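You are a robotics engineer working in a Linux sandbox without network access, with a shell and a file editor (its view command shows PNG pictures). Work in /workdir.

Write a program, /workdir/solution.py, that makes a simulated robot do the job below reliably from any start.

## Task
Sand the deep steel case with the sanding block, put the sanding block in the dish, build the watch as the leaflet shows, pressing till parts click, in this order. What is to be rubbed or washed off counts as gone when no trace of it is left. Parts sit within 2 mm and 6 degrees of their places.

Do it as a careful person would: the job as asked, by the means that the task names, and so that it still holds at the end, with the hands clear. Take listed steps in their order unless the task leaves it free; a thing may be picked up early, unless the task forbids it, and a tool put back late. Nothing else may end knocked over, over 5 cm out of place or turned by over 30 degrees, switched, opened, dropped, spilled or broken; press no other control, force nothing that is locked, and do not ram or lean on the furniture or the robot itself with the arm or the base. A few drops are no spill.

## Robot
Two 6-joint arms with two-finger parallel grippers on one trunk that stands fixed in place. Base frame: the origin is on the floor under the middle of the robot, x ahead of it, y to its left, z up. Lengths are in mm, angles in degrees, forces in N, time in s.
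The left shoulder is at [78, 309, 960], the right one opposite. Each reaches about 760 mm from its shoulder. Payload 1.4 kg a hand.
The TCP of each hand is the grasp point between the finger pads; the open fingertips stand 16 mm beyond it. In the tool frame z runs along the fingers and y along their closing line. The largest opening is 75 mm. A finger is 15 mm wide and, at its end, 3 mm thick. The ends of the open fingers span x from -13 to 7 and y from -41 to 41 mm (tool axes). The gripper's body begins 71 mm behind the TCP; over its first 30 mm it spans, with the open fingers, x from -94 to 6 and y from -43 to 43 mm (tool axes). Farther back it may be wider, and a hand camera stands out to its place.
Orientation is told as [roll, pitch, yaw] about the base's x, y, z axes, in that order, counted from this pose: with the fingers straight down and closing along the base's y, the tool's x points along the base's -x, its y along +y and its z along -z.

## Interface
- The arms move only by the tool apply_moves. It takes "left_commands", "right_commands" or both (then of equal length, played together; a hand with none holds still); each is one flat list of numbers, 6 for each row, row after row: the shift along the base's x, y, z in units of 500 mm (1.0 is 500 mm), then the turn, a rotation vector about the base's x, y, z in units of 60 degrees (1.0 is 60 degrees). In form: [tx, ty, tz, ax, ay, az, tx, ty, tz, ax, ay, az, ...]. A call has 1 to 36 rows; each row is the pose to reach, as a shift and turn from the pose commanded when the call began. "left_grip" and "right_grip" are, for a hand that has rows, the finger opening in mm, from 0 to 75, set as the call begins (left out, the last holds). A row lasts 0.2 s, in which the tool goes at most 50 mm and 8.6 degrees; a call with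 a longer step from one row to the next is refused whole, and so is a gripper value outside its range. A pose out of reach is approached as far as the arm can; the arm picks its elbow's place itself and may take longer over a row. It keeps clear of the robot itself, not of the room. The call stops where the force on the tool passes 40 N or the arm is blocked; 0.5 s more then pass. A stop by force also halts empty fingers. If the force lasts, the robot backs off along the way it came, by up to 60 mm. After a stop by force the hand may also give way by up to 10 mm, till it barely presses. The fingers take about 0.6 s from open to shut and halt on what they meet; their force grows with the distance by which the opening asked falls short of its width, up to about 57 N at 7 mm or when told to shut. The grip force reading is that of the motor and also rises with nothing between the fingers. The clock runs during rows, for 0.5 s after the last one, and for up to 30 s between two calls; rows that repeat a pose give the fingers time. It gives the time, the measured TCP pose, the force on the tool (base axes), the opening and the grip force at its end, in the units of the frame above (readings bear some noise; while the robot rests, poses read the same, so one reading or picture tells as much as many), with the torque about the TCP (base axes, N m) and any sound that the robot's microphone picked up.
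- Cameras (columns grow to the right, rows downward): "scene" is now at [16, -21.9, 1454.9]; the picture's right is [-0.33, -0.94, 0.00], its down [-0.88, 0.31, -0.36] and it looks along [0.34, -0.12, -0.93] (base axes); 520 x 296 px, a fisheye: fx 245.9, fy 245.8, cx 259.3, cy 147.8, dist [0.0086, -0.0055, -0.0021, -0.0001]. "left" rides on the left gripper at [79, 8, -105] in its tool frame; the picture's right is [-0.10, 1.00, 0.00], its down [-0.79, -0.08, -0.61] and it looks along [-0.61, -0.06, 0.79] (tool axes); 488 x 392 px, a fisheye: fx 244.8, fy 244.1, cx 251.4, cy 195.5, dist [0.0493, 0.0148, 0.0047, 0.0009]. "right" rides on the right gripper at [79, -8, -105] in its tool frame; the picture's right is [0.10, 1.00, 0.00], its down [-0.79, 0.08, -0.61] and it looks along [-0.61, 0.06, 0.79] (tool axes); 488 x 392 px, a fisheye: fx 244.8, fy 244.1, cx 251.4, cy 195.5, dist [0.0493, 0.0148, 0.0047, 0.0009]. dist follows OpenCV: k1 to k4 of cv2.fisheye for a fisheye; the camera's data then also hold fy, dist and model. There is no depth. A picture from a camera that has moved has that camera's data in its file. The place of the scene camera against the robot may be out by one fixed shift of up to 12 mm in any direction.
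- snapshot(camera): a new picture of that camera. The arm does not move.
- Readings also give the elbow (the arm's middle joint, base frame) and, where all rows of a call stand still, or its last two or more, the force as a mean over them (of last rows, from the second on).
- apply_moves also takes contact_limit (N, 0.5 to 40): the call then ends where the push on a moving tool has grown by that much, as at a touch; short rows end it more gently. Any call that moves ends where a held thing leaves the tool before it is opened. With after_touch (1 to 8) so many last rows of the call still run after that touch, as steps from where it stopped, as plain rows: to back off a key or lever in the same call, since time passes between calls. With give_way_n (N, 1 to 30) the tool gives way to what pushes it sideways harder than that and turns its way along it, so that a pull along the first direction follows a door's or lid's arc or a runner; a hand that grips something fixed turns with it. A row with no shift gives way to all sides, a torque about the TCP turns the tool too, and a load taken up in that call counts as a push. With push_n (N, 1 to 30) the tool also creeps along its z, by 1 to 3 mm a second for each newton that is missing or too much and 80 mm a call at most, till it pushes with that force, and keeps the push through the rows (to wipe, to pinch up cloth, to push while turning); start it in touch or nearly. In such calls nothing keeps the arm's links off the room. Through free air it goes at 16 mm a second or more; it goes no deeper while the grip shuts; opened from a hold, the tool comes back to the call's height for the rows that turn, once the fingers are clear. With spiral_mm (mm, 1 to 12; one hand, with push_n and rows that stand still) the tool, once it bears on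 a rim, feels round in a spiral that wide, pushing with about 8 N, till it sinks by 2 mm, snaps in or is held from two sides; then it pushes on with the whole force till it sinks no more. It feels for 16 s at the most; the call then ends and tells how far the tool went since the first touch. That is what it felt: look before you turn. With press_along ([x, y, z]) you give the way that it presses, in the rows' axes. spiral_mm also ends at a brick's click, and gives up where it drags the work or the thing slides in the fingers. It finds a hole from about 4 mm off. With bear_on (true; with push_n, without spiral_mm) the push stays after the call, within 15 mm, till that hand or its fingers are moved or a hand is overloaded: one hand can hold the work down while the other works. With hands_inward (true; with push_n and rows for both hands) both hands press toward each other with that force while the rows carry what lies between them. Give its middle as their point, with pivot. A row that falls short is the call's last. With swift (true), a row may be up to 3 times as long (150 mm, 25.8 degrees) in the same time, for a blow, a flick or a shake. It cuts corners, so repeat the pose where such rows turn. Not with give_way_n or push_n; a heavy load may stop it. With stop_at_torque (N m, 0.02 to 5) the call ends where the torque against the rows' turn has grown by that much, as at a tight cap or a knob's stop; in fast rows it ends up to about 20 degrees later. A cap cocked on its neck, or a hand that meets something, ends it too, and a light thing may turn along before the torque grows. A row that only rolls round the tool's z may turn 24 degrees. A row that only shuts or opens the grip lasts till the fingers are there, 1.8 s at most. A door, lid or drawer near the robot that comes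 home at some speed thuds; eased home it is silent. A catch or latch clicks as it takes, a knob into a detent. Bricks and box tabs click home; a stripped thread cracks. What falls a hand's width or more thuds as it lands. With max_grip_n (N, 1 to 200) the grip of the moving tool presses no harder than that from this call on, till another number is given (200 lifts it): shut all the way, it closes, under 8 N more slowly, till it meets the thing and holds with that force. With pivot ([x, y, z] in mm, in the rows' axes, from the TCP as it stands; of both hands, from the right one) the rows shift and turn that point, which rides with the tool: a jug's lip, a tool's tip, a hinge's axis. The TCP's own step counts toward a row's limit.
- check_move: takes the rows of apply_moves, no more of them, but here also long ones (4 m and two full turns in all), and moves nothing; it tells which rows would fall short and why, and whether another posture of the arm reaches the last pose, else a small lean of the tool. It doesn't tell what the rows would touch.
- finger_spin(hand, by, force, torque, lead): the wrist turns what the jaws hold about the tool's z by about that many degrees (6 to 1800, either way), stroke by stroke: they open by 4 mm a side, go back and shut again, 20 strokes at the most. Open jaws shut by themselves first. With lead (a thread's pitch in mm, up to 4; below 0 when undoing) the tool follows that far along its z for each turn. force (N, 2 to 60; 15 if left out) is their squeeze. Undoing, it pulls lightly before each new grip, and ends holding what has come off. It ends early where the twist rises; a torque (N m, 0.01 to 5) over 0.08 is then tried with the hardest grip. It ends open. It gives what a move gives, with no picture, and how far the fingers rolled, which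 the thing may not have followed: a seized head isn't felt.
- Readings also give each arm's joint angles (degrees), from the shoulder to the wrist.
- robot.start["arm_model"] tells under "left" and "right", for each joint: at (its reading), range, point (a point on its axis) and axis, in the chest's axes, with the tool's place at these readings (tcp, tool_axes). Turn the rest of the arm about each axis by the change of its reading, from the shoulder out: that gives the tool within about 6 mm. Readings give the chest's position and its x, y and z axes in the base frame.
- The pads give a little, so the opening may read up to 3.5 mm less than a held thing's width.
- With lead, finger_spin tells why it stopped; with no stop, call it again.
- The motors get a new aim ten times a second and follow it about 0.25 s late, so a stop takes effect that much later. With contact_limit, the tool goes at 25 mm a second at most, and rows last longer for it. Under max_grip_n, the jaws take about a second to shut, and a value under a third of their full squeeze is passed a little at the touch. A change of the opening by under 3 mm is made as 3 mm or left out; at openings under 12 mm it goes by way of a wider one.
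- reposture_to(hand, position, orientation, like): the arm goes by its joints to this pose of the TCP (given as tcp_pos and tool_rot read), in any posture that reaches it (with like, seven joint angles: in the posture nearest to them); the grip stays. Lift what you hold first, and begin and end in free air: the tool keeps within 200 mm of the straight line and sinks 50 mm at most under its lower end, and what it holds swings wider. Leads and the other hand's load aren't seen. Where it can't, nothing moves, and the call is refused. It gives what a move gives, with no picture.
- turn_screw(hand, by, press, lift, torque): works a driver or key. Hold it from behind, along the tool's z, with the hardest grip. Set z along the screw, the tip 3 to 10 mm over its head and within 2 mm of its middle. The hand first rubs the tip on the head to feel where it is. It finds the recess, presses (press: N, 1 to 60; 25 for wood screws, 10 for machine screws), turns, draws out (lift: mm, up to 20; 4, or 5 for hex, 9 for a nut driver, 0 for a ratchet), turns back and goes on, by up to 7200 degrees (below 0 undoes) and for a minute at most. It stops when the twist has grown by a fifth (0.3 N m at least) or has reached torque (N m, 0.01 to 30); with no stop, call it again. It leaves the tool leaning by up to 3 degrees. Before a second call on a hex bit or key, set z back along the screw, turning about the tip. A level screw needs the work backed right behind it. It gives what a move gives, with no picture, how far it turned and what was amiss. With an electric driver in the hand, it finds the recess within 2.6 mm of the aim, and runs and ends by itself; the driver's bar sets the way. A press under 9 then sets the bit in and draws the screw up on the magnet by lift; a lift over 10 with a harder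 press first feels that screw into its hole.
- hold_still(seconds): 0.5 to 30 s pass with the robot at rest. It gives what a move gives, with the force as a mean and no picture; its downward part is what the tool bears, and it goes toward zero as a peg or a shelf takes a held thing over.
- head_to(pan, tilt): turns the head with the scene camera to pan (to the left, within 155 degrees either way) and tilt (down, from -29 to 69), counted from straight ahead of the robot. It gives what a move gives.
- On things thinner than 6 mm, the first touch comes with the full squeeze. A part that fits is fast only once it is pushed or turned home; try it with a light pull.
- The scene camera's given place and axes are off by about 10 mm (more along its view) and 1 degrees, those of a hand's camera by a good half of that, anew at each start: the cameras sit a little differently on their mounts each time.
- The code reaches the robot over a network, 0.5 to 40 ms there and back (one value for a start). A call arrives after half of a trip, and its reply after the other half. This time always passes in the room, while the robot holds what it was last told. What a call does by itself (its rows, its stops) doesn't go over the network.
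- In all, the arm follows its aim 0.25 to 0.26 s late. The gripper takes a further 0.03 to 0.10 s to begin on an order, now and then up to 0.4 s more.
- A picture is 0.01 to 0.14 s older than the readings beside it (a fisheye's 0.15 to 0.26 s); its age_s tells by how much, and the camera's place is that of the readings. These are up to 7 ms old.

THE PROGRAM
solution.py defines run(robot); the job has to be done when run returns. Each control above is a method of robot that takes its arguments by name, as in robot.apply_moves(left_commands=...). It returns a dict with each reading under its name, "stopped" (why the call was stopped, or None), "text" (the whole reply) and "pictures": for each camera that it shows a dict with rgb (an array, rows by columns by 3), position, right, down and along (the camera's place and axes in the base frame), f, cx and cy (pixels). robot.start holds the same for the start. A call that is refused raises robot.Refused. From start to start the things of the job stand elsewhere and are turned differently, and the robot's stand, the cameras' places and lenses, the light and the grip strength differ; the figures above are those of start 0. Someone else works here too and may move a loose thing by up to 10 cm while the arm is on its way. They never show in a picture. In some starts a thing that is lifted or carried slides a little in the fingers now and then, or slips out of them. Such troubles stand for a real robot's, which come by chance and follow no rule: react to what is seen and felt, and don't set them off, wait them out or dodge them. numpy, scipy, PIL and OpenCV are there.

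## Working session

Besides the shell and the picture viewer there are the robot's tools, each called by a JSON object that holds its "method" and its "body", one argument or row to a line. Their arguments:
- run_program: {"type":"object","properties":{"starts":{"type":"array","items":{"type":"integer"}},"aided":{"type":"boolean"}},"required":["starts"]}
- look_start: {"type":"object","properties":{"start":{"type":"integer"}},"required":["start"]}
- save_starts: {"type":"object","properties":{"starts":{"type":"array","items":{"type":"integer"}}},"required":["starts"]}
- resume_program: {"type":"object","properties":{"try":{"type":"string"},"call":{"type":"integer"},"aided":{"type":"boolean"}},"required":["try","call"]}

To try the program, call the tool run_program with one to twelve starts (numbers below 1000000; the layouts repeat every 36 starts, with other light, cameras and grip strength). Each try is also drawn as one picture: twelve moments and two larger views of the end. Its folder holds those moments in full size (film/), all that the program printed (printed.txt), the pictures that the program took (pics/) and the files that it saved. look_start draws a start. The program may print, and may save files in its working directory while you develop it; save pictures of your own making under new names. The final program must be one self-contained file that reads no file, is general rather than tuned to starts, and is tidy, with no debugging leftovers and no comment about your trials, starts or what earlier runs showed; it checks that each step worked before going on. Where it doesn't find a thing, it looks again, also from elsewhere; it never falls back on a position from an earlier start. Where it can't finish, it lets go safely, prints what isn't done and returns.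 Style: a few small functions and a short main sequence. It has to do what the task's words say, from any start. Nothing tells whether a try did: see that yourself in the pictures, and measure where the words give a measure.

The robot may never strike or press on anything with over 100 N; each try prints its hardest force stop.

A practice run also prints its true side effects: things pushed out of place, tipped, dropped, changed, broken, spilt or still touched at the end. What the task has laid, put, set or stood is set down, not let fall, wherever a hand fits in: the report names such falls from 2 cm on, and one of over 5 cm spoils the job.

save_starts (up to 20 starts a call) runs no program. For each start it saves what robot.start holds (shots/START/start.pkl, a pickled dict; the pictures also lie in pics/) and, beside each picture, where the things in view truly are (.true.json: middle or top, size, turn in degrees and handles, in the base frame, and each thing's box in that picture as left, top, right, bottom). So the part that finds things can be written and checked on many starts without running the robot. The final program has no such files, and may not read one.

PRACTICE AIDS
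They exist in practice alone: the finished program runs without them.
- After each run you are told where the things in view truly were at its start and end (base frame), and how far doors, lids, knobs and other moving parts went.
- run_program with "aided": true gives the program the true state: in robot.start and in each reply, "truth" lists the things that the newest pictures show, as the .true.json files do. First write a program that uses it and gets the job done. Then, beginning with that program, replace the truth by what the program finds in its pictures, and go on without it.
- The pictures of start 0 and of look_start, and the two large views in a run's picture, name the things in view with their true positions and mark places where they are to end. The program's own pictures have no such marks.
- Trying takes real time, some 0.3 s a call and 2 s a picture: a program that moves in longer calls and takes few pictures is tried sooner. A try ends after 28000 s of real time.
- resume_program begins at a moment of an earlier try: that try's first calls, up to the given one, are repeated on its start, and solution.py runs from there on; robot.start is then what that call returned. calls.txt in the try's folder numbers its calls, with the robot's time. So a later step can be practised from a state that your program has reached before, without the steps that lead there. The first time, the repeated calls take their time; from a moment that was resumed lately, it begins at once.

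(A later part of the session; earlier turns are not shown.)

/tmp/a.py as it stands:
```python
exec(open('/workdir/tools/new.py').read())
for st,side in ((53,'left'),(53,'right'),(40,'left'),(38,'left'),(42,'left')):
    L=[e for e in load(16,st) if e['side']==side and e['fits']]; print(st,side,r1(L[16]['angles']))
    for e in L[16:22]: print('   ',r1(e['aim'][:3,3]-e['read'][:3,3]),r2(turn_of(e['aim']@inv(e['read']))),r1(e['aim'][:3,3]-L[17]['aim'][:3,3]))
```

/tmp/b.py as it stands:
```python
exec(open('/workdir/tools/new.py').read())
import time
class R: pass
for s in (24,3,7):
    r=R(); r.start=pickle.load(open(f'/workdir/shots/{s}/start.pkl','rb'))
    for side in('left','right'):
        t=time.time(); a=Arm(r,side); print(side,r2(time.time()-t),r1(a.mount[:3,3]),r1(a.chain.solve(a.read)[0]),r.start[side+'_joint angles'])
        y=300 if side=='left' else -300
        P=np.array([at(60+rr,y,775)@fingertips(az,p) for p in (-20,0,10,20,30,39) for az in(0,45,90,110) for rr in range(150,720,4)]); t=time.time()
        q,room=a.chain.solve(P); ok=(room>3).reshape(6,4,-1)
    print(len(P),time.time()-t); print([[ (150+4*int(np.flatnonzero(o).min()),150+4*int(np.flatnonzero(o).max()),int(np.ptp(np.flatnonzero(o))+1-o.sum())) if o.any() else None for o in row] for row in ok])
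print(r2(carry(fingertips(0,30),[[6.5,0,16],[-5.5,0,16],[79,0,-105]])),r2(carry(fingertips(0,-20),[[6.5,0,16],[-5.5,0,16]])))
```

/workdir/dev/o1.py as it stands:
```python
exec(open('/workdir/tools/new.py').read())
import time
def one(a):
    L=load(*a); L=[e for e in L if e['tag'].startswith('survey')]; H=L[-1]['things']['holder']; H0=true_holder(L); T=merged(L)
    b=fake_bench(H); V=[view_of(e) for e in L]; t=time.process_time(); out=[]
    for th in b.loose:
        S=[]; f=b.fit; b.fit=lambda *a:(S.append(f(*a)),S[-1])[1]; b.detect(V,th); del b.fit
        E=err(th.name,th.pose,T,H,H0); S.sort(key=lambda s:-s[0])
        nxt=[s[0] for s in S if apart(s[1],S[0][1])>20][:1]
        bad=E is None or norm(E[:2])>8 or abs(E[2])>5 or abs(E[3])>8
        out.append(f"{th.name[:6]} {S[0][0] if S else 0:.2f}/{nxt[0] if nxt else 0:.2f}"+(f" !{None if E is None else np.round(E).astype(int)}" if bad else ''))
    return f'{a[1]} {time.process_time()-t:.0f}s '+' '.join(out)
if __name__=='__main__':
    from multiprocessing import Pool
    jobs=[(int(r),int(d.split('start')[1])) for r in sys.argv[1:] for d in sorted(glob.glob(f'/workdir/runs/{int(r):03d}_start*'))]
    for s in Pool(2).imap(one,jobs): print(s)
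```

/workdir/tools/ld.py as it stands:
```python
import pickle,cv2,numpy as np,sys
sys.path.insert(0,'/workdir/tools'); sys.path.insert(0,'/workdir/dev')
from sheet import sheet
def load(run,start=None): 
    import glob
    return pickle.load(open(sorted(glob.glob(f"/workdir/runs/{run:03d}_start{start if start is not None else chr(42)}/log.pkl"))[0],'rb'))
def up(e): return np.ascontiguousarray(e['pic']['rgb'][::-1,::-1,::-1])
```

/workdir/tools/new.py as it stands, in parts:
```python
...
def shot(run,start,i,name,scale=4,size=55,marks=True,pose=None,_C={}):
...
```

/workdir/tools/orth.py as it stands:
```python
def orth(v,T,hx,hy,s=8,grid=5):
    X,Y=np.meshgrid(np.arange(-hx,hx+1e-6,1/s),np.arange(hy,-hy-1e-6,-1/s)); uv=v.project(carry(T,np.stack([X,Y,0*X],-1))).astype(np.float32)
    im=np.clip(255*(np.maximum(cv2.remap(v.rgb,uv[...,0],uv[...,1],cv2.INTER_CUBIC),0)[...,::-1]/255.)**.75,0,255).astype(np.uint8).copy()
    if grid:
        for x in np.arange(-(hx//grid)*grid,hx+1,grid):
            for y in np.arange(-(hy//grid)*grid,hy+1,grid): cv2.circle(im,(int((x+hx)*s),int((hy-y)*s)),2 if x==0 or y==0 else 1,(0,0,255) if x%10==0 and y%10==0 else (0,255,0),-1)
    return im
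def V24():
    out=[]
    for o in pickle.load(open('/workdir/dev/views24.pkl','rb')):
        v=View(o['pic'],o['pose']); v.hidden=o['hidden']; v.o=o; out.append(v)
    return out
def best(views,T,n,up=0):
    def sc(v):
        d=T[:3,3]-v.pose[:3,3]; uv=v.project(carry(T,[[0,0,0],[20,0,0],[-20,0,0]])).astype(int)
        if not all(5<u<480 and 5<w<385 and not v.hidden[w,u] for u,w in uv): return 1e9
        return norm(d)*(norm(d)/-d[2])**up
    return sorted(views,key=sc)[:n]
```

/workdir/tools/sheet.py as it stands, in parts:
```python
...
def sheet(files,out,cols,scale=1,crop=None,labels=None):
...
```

{"method": "run_program", "body": {
  "starts": [24,12,9,15],
  "aided": true
}}

```text
start 24: the program ran to its end; ended at 769 s after 285 calls; force stops 0; side effects: none; picture: runs/020_start24/film.png
truly, at the start (base frame, mm): sanding block middle [349.0, 115.0, 751.0], turned -127.0 degrees; deep steel case middle [472.0, 100.0, 768.0], turned -90.0 degrees; dish top [480.0, -125.0, 744.0], turned -90.0 degrees; movement ring middle [416.0, 302.0, 759.0], turned -120.0 degrees; dial movement middle [381.0, 241.0, 760.0], turned 170.0 degrees; domed watch glass middle [367.0, 330.0, 759.0], turned -120.0 degrees; fluted bezel middle [332.0, 269.0, 760.0], turned -120.0 degrees; buckle strap middle [321.0, -181.0, 742.0], turned 14.0 degrees; tail strap middle [347.0, -25.0, 759.0], turned -92.0 degrees; strap rest middle [325.0, -25.0, 748.0], turned -92.0 degrees; watch parts board middle [374.0, 285.0, 749.0], turned -120.0 degrees; dish middle [480.0, -125.0, 747.0], turned -90.0 degrees; watch leaflet middle [655.0, 77.0, 873.0], turned -94.0 degrees; red tin middle [390.0, -345.0, 752.0], turned -80.0 degrees
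truly, at the end (base frame, mm): sanding block middle [480.0, -122.0, 755.0], turned 121.0 degrees; deep steel case middle [472.0, 100.0, 768.0], turned -87.0 degrees; dish top [480.0, -125.0, 744.0], turned -90.0 degrees; dial movement middle [469.0, 99.0, 768.0], turned -88.0 degrees; domed watch glass middle [470.0, 99.0, 774.0], turned -123.0 degrees; fluted bezel middle [470.0, 99.0, 775.0], turned -120.0 degrees; buckle strap middle [462.0, 159.0, 771.0], turned -85.0 degrees; tail strap middle [347.0, -25.0, 759.0], turned -92.0 degrees; parcel box left front ear middle [369.0, -442.0, 741.0], turned to -0.0 degrees (shut 90.0, open 0.0); red tin middle [390.0, -345.0, 752.0], turned -80.0 degrees; parcel box inner wall middle [321.0, -570.0, 741.0], turned to 0.0 degrees (shut 90.0, open 0.0); watch parts board middle [374.0, 285.0, 749.0], turned -120.0 degrees; parcel box wall top middle [346.0, -570.0, 741.0], turned to -0.0 degrees (shut 90.0, open 0.0); parcel box front wall middle [371.0, -570.0, 741.0], turned to -0.0 degrees (shut 90.0, open 0.0); parcel box left side middle [461.0, -442.0, 741.0], turned to 0.0 degrees (shut 90.0, open 0.0); strap carton middle [510.0, -350.0, 749.0], turned -6.0 degrees
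truly, parts that move: parcel box left front ear turns from 90 (shut) to 0 (open) degrees: -0 at the start, -0 to -0 on the way, -0 at the end; parcel box left side turns from 90 (shut) to 0 (open) degrees: 0 at the start, 0 to 0 on the way, 0 at the end; parcel box inner wall turns from 90 (shut) to 0 (open) degrees: 0 at the start, 0 to 0 on the way, 0 at the end; parcel box wall top turns from 90 (shut) to 0 (open) degrees: -0 at the start, -0 to -0 on the way, -0 at the end; parcel box front wall turns from 90 (shut) to 0 (open) degrees: -0 at the start, -0 to -0 on the way, -0 at the end; parcel box left back ear turns from 90 (shut) to 0 (open) degrees: 0 at the start, 0 to 0 on the way, 0 at the end
trying again: the left arm was stopped on its way
trying again: the left arm was stopped on its way
trying again: the left arm was stopped on its way
trying again: the left arm was stopped on its way
trying again: the buckle strap is not on the case
the buckle strap does not stay where it was seen; not done: fitting the buckle strap, fitting the tail strap

start 12: the program ran to its end; ended at 758 s after 237 calls; force stops 0; side effects: none; picture: runs/020_start12/film.png
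truly, at the start (base frame, mm): sanding block middle [324.0, -40.0, 751.0], turned 22.0 degrees; deep steel case middle [472.0, 0.0, 768.0], turned -90.0 degrees; dish top [480.0, -225.0, 744.0], turned -90.0 degrees; movement ring middle [487.0, 216.0, 759.0], turned -98.0 degrees; dial movement middle [477.0, 146.0, 760.0], turned -168.0 degrees; domed watch glass middle [432.0, 224.0, 759.0], turned -98.0 degrees; fluted bezel middle [422.0, 154.0, 760.0], turned -98.0 degrees; buckle strap middle [305.0, -131.0, 759.0], turned -32.0 degrees; tail strap middle [362.0, -152.0, 759.0], turned -79.0 degrees; strap rest middle [341.0, -157.0, 748.0], turned -79.0 degrees; watch parts board middle [455.0, 185.0, 749.0], turned -98.0 degrees; dish middle [480.0, -225.0, 747.0], turned -90.0 degrees
truly, at the end (base frame, mm): sanding block middle [479.0, -229.0, 755.0], turned 90.0 degrees; deep steel case middle [465.0, 7.0, 771.0], turned -175.0 degrees; dish top [480.0, -225.0, 744.0], turned -90.0 degrees; dial movement middle [464.0, 9.0, 772.0], turned -178.0 degrees; domed watch glass middle [432.0, 224.0, 759.0], turned -98.0 degrees; fluted bezel middle [422.0, 154.0, 760.0], turned -98.0 degrees; buckle strap middle [305.0, -131.0, 759.0], turned -32.0 degrees; tail strap middle [362.0, -152.0, 759.0], turned -79.0 degrees; red tin middle [390.0, -445.0, 752.0], turned -80.0 degrees; parcel box left front ear middle [368.0, -542.0, 741.0], turned to -0.0 degrees (shut 90.0, open 0.0); parcel box left side middle [461.0, -542.0, 741.0], turned to 0.0 degrees (shut 90.0, open 0.0); strap carton middle [510.0, -450.0, 749.0], turned -6.0 degrees; parcel box inner wall middle [321.0, -670.0, 741.0], turned to 0.0 degrees (shut 90.0, open 0.0); parcel box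 wall top middle [346.0, -670.0, 741.0], turned to -0.0 degrees (shut 90.0, open 0.0); strap rest middle [341.0, -157.0, 748.0], turned -79.0 degrees; parcel box front wall middle [371.0, -670.0, 741.0], turned to -0.0 degrees (shut 90.0, open 0.0)
truly, parts that move: parcel box left front ear turns from 90 (shut) to 0 (open) degrees: -0 at the start, -0 to -0 on the way, -0 at the end; parcel box left side turns from 90 (shut) to 0 (open) degrees: 0 at the start, 0 to 0 on the way, 0 at the end; parcel box inner wall turns from 90 (shut) to 0 (open) degrees: 0 at the start, 0 to 0 on the way, 0 at the end; parcel box wall top turns from 90 (shut) to 0 (open) degrees: -0 at the start, -0 to -0 on the way, -0 at the end; parcel box front wall turns from 90 (shut) to 0 (open) degrees: -0 at the start, -0 to -0 on the way, -0 at the end; parcel box left back ear turns from 90 (shut) to 0 (open) degrees: 0 at the start, 0 to 0 on the way, 0 at the end
trying again: the dial is not in the case
trying again: the fingers missed the dial
trying again: the fingers missed the dial
trying again: the dial is not to be seen
trying again: the dial is not to be seen
the dial is not to be seen; not done: fitting the dial, fitting the glass, fitting the bezel, fitting the buckle strap, fitting the tail strap

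start 9: the program ran to its end; ended at 480 s after 210 calls; force stops 0; side effects: none; picture: runs/020_start9/film.png
truly, at the start (base frame, mm): sanding block middle [366.0, 153.0, 751.0], turned -59.0 degrees; deep steel case middle [472.0, 50.0, 768.0], turned -90.0 degrees; dish top [480.0, -175.0, 744.0], turned -90.0 degrees; movement ring middle [398.0, 317.0, 759.0], turned -75.0 degrees; dial movement middle [416.0, 250.0, 760.0], turned -145.0 degrees; domed watch glass middle [344.0, 303.0, 759.0], turned -75.0 degrees; fluted bezel middle [363.0, 235.0, 760.0], turned -75.0 degrees; buckle strap middle [427.0, -199.0, 742.0], turned 97.0 degrees; tail strap middle [362.0, -67.0, 759.0], turned -111.0 degrees; strap rest middle [341.0, -60.0, 748.0], turned -111.0 degrees; watch parts board middle [380.0, 276.0, 749.0], turned -75.0 degrees; dish middle [480.0, -175.0, 747.0], turned -90.0 degrees; watch leaflet middle [663.0, -36.0, 873.0], turned -94.0 degrees; red tin middle [390.0, -395.0, 752.0], turned -80.0 degrees
truly, at the end (base frame, mm): sanding block middle [478.0, -177.0, 755.0], turned 60.0 degrees; deep steel case middle [472.0, 50.0, 768.0], turned -89.0 degrees; dish top [480.0, -175.0, 744.0], turned -90.0 degrees; dial movement middle [469.0, 50.0, 768.0], turned -89.0 degrees; domed watch glass middle [469.0, 50.0, 774.0], turned 164.0 degrees; fluted bezel middle [469.0, 50.0, 775.0], turned 106.0 degrees; buckle strap middle [427.0, -199.0, 742.0], turned 97.0 degrees; tail strap middle [362.0, -67.0, 759.0], turned -111.0 degrees; red tin middle [390.0, -395.0, 752.0], turned -80.0 degrees; parcel box left front ear middle [369.0, -492.0, 741.0], turned to -0.0 degrees (shut 90.0, open 0.0); watch parts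 board middle [380.0, 276.0, 749.0], turned -75.0 degrees; parcel box inner wall middle [322.0, -620.0, 741.0], turned to 0.0 degrees (shut 90.0, open 0.0); parcel box wall top middle [346.0, -620.0, 741.0], turned to -0.0 degrees (shut 90.0, open 0.0); parcel box left side middle [461.0, -492.0, 741.0], turned to 0.0 degrees (shut 90.0, open 0.0); parcel box front wall middle [371.0, -620.0, 741.0], turned to -0.0 degrees (shut 90.0, open 0.0); strap carton middle [510.0, -400.0, 749.0], turned -6.0 degrees
truly, parts that move: parcel box left front ear turns from 90 (shut) to 0 (open) degrees: -0 at the start, -0 to -0 on the way, -0 at the end; parcel box left side turns from 90 (shut) to 0 (open) degrees: 0 at the start, 0 to 0 on the way, 0 at the end; parcel box inner wall turns from 90 (shut) to 0 (open) degrees: 0 at the start, 0 to 0 on the way, 0 at the end; parcel box wall top turns from 90 (shut) to 0 (open) degrees: -0 at the start, -0 to -0 on the way, -0 at the end; parcel box front wall turns from 90 (shut) to 0 (open) degrees: -0 at the start, -0 to -0 on the way, -0 at the end; parcel box left back ear turns from 90 (shut) to 0 (open) degrees: 0 at the start, 0 to 0 on the way, 0 at the end
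trying again: no hold on the buckle strap serves
trying again: no hold on the buckle strap serves
trying again: no hold on the buckle strap serves
trying again: no hold on the buckle strap serves
trying again: no hold on the buckle strap serves
no hold on the buckle strap serves; not done: fitting the buckle strap, fitting the tail strap

start 15: the program ran to its end; ended at 463 s after 191 calls; force stops 0; side effects: none; picture: runs/020_start15/film.png
truly, at the start (base frame, mm): sanding block middle [324.0, -31.0, 751.0], turned 71.0 degrees; deep steel case middle [472.0, 50.0, 768.0], turned -90.0 degrees; dish top [480.0, -175.0, 744.0], turned -90.0 degrees; movement ring middle [485.0, 259.0, 759.0], turned -93.0 degrees; dial movement middle [481.0, 189.0, 760.0], turned -163.0 degrees; domed watch glass middle [429.0, 262.0, 759.0], turned -93.0 degrees; fluted bezel middle [425.0, 192.0, 760.0], turned -93.0 degrees; buckle strap middle [372.0, 36.0, 742.0], turned 164.0 degrees; tail strap middle [373.0, -201.0, 759.0], turned -79.0 degrees; strap rest middle [351.0, -207.0, 748.0], turned -79.0 degrees; watch parts board middle [455.0, 226.0, 749.0], turned -93.0 degrees; dish middle [480.0, -175.0, 747.0], turned -90.0 degrees; watch leaflet middle [642.0, 79.0, 873.0], turned -87.0 degrees; red tin middle [390.0, -395.0, 752.0], turned -80.0 degrees; strap carton middle [510.0, -400.0, 749.0], turned -6.0 degrees; parcel box left front ear middle [368.0, -492.0, 741.0], turned to -0.0 degrees (shut 90.0, open 0.0)
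truly, at the end (base frame, mm): sanding block middle [479.0, -179.0, 755.0], turned 119.0 degrees; deep steel case middle [472.0, 50.0, 768.0], turned -86.0 degrees; dish top [480.0, -175.0, 744.0], turned -90.0 degrees; dial movement middle [469.0, 51.0, 768.0], turned -65.0 degrees; domed watch glass middle [428.0, 262.0, 759.0], turned -93.0 degrees; fluted bezel middle [425.0, 192.0, 760.0], turned -93.0 degrees; buckle strap middle [372.0, 36.0, 742.0], turned 164.0 degrees; tail strap middle [373.0, -201.0, 759.0], turned -79.0 degrees; red tin middle [390.0, -395.0, 752.0], turned -80.0 degrees; parcel box left front ear middle [368.0, -492.0, 741.0], turned to -0.0 degrees (shut 90.0, open 0.0); parcel box inner wall middle [321.0, -620.0, 741.0], turned to 0.0 degrees (shut 90.0, open 0.0); parcel box left side middle [461.0, -492.0, 741.0], turned to 0.0 degrees (shut 90.0, open 0.0); parcel box wall top middle [346.0, -620.0, 741.0], turned to -0.0 degrees (shut 90.0, open 0.0); parcel box front wall middle [371.0, -620.0, 741.0], turned to -0.0 degrees (shut 90.0, open 0.0); strap rest middle [351.0, -207.0, 748.0], turned -79.0 degrees; strap carton middle [510.0, -400.0, 749.0], turned -6.0 degrees
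truly, parts that move: parcel box left front ear turns from 90 (shut) to 0 (open) degrees: -0 at the start, -0 to -0 on the way, -0 at the end; parcel box left side turns from 90 (shut) to 0 (open) degrees: 0 at the start, 0 to 0 on the way, 0 at the end; parcel box inner wall turns from 90 (shut) to 0 (open) degrees: 0 at the start, 0 to 0 on the way, 0 at the end; parcel box wall top turns from 90 (shut) to 0 (open) degrees: -0 at the start, -0 to -0 on the way, -0 at the end; parcel box front wall turns from 90 (shut) to 0 (open) degrees: -0 at the start, -0 to -0 on the way, -0 at the end; parcel box left back ear turns from 90 (shut) to 0 (open) degrees: 0 at the start, 0 to 0 on the way, 0 at the end
trying again: the dial is not in the case
trying again: the fingers missed the dial
trying again: the fingers missed the dial
trying again: the fingers missed the dial
trying again: the fingers missed the dial
the fingers missed the dial; not done: fitting the dial, fitting the glass, fitting the bezel, fitting the buckle strap, fitting the tail strap
```

```bash
cd /workdir; cat > lg <<'E'
#!/bin/bash
# lg run start 'pattern' nlines [occurrence] [exclude]
f=$(printf "/workdir/runs/%03d_start%d/log.txt" $((10#$1)) $2)
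n=$(grep -n -- "$3" $f | sed -n "${5:-1}p" | cut -d: -f1)
tail -n +$n $f | grep -v -- "${6:-^zzz}" | head -${4:-30} | sed 's/  */ /g; s/\.0 / /g; s/-0 /0 /g' | cut -c1-${W:-200}
E
chmod +x lg; ./lg 20 12 "> drop_in dial" 26; echo; ./lg 20 15 "> drop_in dial" 26
```

```text
 220 > drop_in dial @78
 220 > take dial 0.00 None @78
 220 route dial left tool (7.9 146.8 37.3 y-123.5 t7.9) lean 8 goal 0 cpu 0.1
 235.1 detect dial ok #24 0.94 q 0.98 next [] (5.3 147.4 16.9 y-79 t0.4) T[7 146 17..24 y-168 t0] E[-1.9 1.4 0.5 -1.0d]
 235.1 look #24 left (5.1 145.1 47.1 y-123.3 t8.0) holder 0.56 shift [0 0 0]
 235.1 detect dial any ok #24 0.94 q 0.98 next [0.11] (5.3 147.4 16.8 y-79 t0.4) T[7 146 17..24 y-168 t0] E[-1.9 1.3 0.4 -1.0d]
 235.1 route dial left tool (4.8 146.4 37.3 y-124 t7.9) lean 8 goal 0 cpu 0.1
 238.9 arrive [0.2 0.8 -0.4] F [-1.2, 1.1, 0.5]
 238.9 detect parts board ok #25 0.72 q 0.88 next [] (-18.2 184.3 -0.1 y81.6 t1.1) T[-15 185 0..19 y-98 t0] E[-3.2 -0.7 0.4 -0.4d]
 238.9 detect dial ok #25 0.70 q 0.88 next [] (5 145.7 16.8 y-79.5 t0.5) T[7 146 17..24 y-168 t0] E[-2.1 -0.4 0.4 -1.5d]
 238.9 detect bezel ok #25 0.75 q 0.97 next [] (-50.6 153.7 17.8 y0 t0.3) T[-48 154 17..24 y-98 t0] E[-2.8 -0.3 1.3]
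 238.9 look #25 left (3.6 145.4 21 y-124 t8.0) holder 0.40 shift [0 0 0]
 242.7 arrive [-1.2 0.1 -0.6] F [0.1, 0.7, 2.1]
 242.7 detect parts board ok #26 0.74 q 0.91 next [] (-18 184.8 -0.1 y81.6 t1.3) T[-15 185 0..19 y-98 t0] E[-3 -0.2 0.4 -0.4d]
 242.7 detect dial ok #26 0.79 q 0.94 next [] (5.2 145.9 16.3 y-80.5 t0.4) T[7 146 17..24 y-168 t0] E[-2 -0.1 -0.1 -2.5d]
 242.7 detect bezel ok #26 0.73 q 0.94 next [] (-50.3 154.1 17.8 y0 t0.4) T[-48 154 17..24 y-98 t0] E[-2.5 0.1 1.3]
 242.7 look #26 left (1.9 142.7 20.9 y-124.4 t8.1) holder 0.49 shift [0 0 0]
 247.2 detect bezel ok #27 0.73 q 0.89 next [] (-50.2 154.7 18.7 y0 t0.4) T[-48 154 17..24 y-98 t0] E[-2.4 0.7 2.2]
 247.2 look #27 left (0.1 143.8 34.3 y-124.6 t8.1) holder 0.61 shift [0 0 0] | load q 0.94 d [-0.2 -0.6 0.3][-0.3 0.5 1.5] at (2.7 147.5 31 y-79.1 t1.5) T[5 148 31..38 y-168 t1] E[-2.5 -0.5 -0.4 -1.1d
 247.2 route dial left tool (1.6 145.4 50.1 y-124.6 t8.1) lean 8 goal 0 cpu 0.0
 247.2 > land left case (0 0 10 y0 t0.0) 1.00 @90
 258.2 look #28 left (3 -1.2 47.9 y-45.1 t8.1) holder 0.83 shift [0.1 1 -0.8] | load q 1.00 d [-0.1 0.1 0.2][-0.1 -0.4 0.5] at (-0.4 2.1 44.9 y0.9 t0.3) T[-1 2 43..52 y-89 t1] E[0.4 0.1 0.5 -0.1d]
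 261.2 arrive [1.9 -0.1 3.1] F [-0.5, 1.8, 0.2]
 264.3 arrive [0.9 -0.7 4.3] F [-0.4, 0.6, 0.0]
 264.3 look #29 left (2.7 -2.5 37.4 y-45.9 t8.0) holder 0.87 shift [-0.7 1.5 -0] | load q 1.00 d [0 -0.1 -0][0.1 0.2 -0.5] at (-0.6 0.8 34.4 y-0.4 t0.0) T[1 0 33..41 y-90 t1] E[-1.8 0.8 1 -0.4d]
 264.3 > let_go left @99

 201.9 > drop_in dial @68
 201.9 > take dial 0.00 None @68
 201.9 route dial left tool (12.8 136.9 35.6 y-88.5 t8.2) lean 8 goal 0 cpu 0.1
 206.9 detect dial ok #22 0.98 q 1.00 next [] (10.2 136.8 12.9 y-72 t0.5) T[11 139 17..24 y-163 t0] E[-1 -2.2 -3.5 1.0d]
 206.9 look #22 left (11.6 132.3 42.4 y-88.5 t7.7) holder 0.85 shift [0 -2.1 -1.8]
 206.9 detect dial any ok #22 0.98 q 1.00 next [0.16] (10.1 136.8 12.9 y-72 t0.5) T[11 139 17..24 y-163 t0] E[-1 -2.2 -3.5 1.0d]
 206.9 route dial left tool (10.4 135.7 33.4 y-87 t8.0) lean 8 goal 0 cpu 0.1
 210.9 arrive [-0.8 -0.1 -0.5] F [-2.1, 1.4, -0.2]
 210.9 detect parts board ok #23 0.78 q 0.99 next [] (-17 170.6 -4.2 y87.4 t1.8) T[-16 176 0..19 y-92 t0] E[-0.9 -5.3 -3.7 -0.6d]
 210.9 detect dial ok #23 0.78 q 0.92 next [] (10.7 135.5 12.5 y-70.5 t0.6) T[11 139 17..24 y-163 t0] E[-0.5 -3.5 -3.9 2.5d]
 210.9 detect bezel ok #23 0.85 q 0.90 next [] (-45.2 137.6 14.5 y0 t1.2) T[-45 142 17..24 y-93 t0] E[-0.3 -4.4 -2.0]
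 210.9 look #23 left (9.5 133.4 17.1 y-87.2 t8.3) holder 0.81 shift [0 0 0]
 214.8 arrive [0.1 -0.4 0.3] F [0.4, -0.6, 0.4]
 214.8 detect parts board ok #24 0.74 q 0.98 next [] (-16.9 170.6 -4.3 y87.4 t1.8) T[-16 176 0..19 y-92 t0] E[-0.8 -5.2 -3.8 -0.6d]
 214.8 detect dial ok #24 0.77 q 0.90 next [] (11 135.1 12 y-73.5 t0.4) T[11 139 17..24 y-163 t0] E[-0.2 -3.9 -4.4 -0.5d]
 214.8 detect bezel ok #24 0.81 q 0.87 next [] (-45 137.7 14.4 y0 t1.0) T[-45 142 17..24 y-93 t0] E[-0.1 -4.3 -2.1]
 214.8 look #24 left (11.4 131.9 17.5 y-85.6 t8.1) holder 0.80 shift [0 0 0]
 219.6 look #25 left (9.1 132.6 30.8 y-85.7 t7.5) holder 0.85 shift [0 0 0] | load q 0.94 d [0.1 -0.1 0.1][-1.1 -0.3 1.5] at (8.7 135.7 26.2 y-72 t1.8) T[9 140 30..38 y-163 t0] E[-0.3 -4.2 -4.2 1.0d]
 219.6 route dial left tool (9.2 134.7 46.7 y-85.7 t7.5) lean 7 goal 0 cpu 0.0
 219.6 > land left case (0 0 10 y0 t0.0) 1.00 @79
 228.6 look #26 left (4.6 1.2 54.7 y-13.8 t8.0) holder 0.91 shift [1.2 1.7 2.9] | load q 0.89 d [-0.4 -0.1 0.1][-0.6 0.2 -0.5] at (1.2 1.8 50.2 y-0.6 t0.7) T[0 2 49..58 y-91 t3] E[1 -0.2 0.8 0.4d]
 231.8 arrive [-1 -0.3 0.6] F [1.2, -2.0, 0.5]
 235.1 arrive [0.7 0 1.3] F [-2.0, 0.7, 0.1]
 235.1 look #27 left (2.8 -2 35.9 y-13.5 t7.9) holder 0.91 shift [-1.9 -1.5 -0.1] | load q 0.94 d [0.1 -0.2 -0][-0.5 0.5 -0.5] at (-0.5 -1.5 31.3 y-0.8 t0.4) T[-1 -1 31..39 y-90 t2] E[0.3 -0.5 -0.1 -0
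 238.7 arrive [-0.6 -0.6 2.9] F [-0.1, 0.0, -0.1]
 238.7 look #28 left (3.2 0.6 37.6 y-12.7 t8.1) holder 0.90 shift [0.5 1.6 -0.1] | load q 0.94 d [0.1 0 -0.1][0 0 0] at (0 1.1 32.9 y0 t0.2) T[0 1 32..40 y-90 t2] E[-0.2 0.1 0.5 0.0d]
```

```bash
cd /workdir; ./lg 20 12 "> let_go" 22 3 "parts board\|bezel\|glass"; python3 - <<'E'
exec(open('/workdir/tools/new.py').read())
ims=[]
for st,I in ((12,(23,30)),(15,(21,29))):
    L=load(20,st)
    for i,n in zip(I,('movement ring','dial')):
        ims.append(shot(20,st,i,n,5,45))
sheet(ims,'/tmp/a.png',4)
E
```

```text
 264.3 > let_go left @99
 268.7 detect dial ok #30 0.71 q 0.81 next [] (-3.2 2.8 31.7 y-2.9 t0.0) T[-1 1 24..31 y-91 t0] E[-2.4 1.8 7.3 -1.9d]
 268.7 look #30 left (3.2 -3.3 56.3 y-45.5 t8.2) holder 0.78 shift [0.5 -1.3 0.1]
 268.7 ! drop_in Trouble('the dial is not in the case')
 268.7 PRINT trying again: the dial is not in the case
 268.7 > drop_in dial @103
 268.7 > take dial 0.00 None @103
 268.7 route dial left tool (-2.5 2 52.2 y-47.9 t8.0) lean 8 goal 0 cpu 0.2
 270.9 detect dial ok #31 0.61 q 0.77 next [] (-3 3.3 31.7 y-3.9 t0.0) T[-1 1 24..31 y-91 t0] E[-2.2 2.3 7.3 -2.9d]
 270.9 look #31 left (-2.7 1.8 43.8 y-48.3 t7.8) holder 0.82 shift [-0.4 -0.3 -0.1]
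 270.9 detect dial any ok #31 0.64 q 0.81 next [0.08] (-3 3.3 31.7 y-3.9 t0.0) T[-1 1 24..31 y-91 t0] E[-2.2 2.3 7.3 -2.9d]
 270.9 route dial left tool (-2.3 2.5 52.2 y-48.9 t8.0) lean 8 goal 0 cpu 0.2
 274.5 arrive [0.7 -1.2 1.7] F [-8.6, 6.5, 0.7]
 277.4 arrive [0.8 -1.3 1.9] F [-1.4, 1.2, -0.2]
 280.3 arrive [1.4 -2.2 2.9] F [1.4, -1.8, -0.3]
 280.3 detect dial ok #32 0.49 q 0.67 next [] (-2.6 3.7 31.7 y-4.9 t0.0) T[-1 1 24..31 y-91 t0] E[-1.8 2.7 7.3 -3.9d]
 280.3 look #32 left (0.7 0.3 39.3 y-49.2 t8.6) holder 0.82 shift [0.5 1 0]
 283.4 arrive [0.4 -0.6 2.9] F [-1.3, 0.7, -0.9]
 286.4 arrive [-0.4 -1.3 -0.3] F [2.4, -1.6, -1.7]
 286.4 detect dial ok #33 0.59 q 0.77 next [] (-3.2 3.1 31.7 y-4.9 t0.0) T[-1 1 24..31 y-91 t0] E[-2.4 2.1 7.3 -3.9d]
 286.4 look #33 left (-2.3 0.7 36.7 y-50.2 t7.9) holder 0.77 shift [-0.7 -0.2 0.6]
 292.7 ! take Trouble('the fingers missed the dial')
```

View /tmp/a.png

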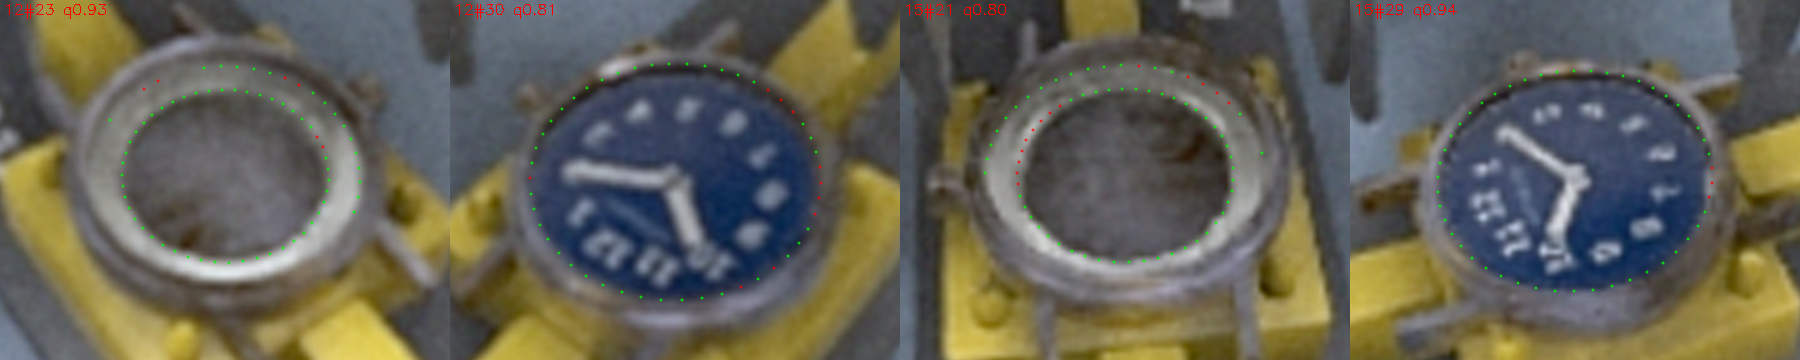

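```bash
cd /workdir && ls && wc -l src/*.py && cat mk.sh
```

```text
__pycache__
dev
lg
mk.sh
pics
runs
shots
solution.py
src
start0
tools
v
   85 src/10_geometry.py
   89 src/20_shapes.py
   85 src/25_things.py
  140 src/30_view.py
  114 src/35_search.py
  235 src/40_arm.py
  119 src/50_bench.py
  101 src/60_plan.py
  172 src/70_handle.py
  162 src/80_job.py
 1302 total
#!/bin/bash
# ./mk.sh            -> clean solution.py
# ./mk.sh a.py b.py  -> src + dev/a.py + harness + dev/b.py ... ("H" stands for the harness)
cd /workdir; cat src/*.py > solution.py
for f in "$@"; do if [ $f = H ]; then cat dev/harness.py; else cat dev/$f; fi >> solution.py; done
python3 -m py_compile solution.py && wc -l solution.py
```

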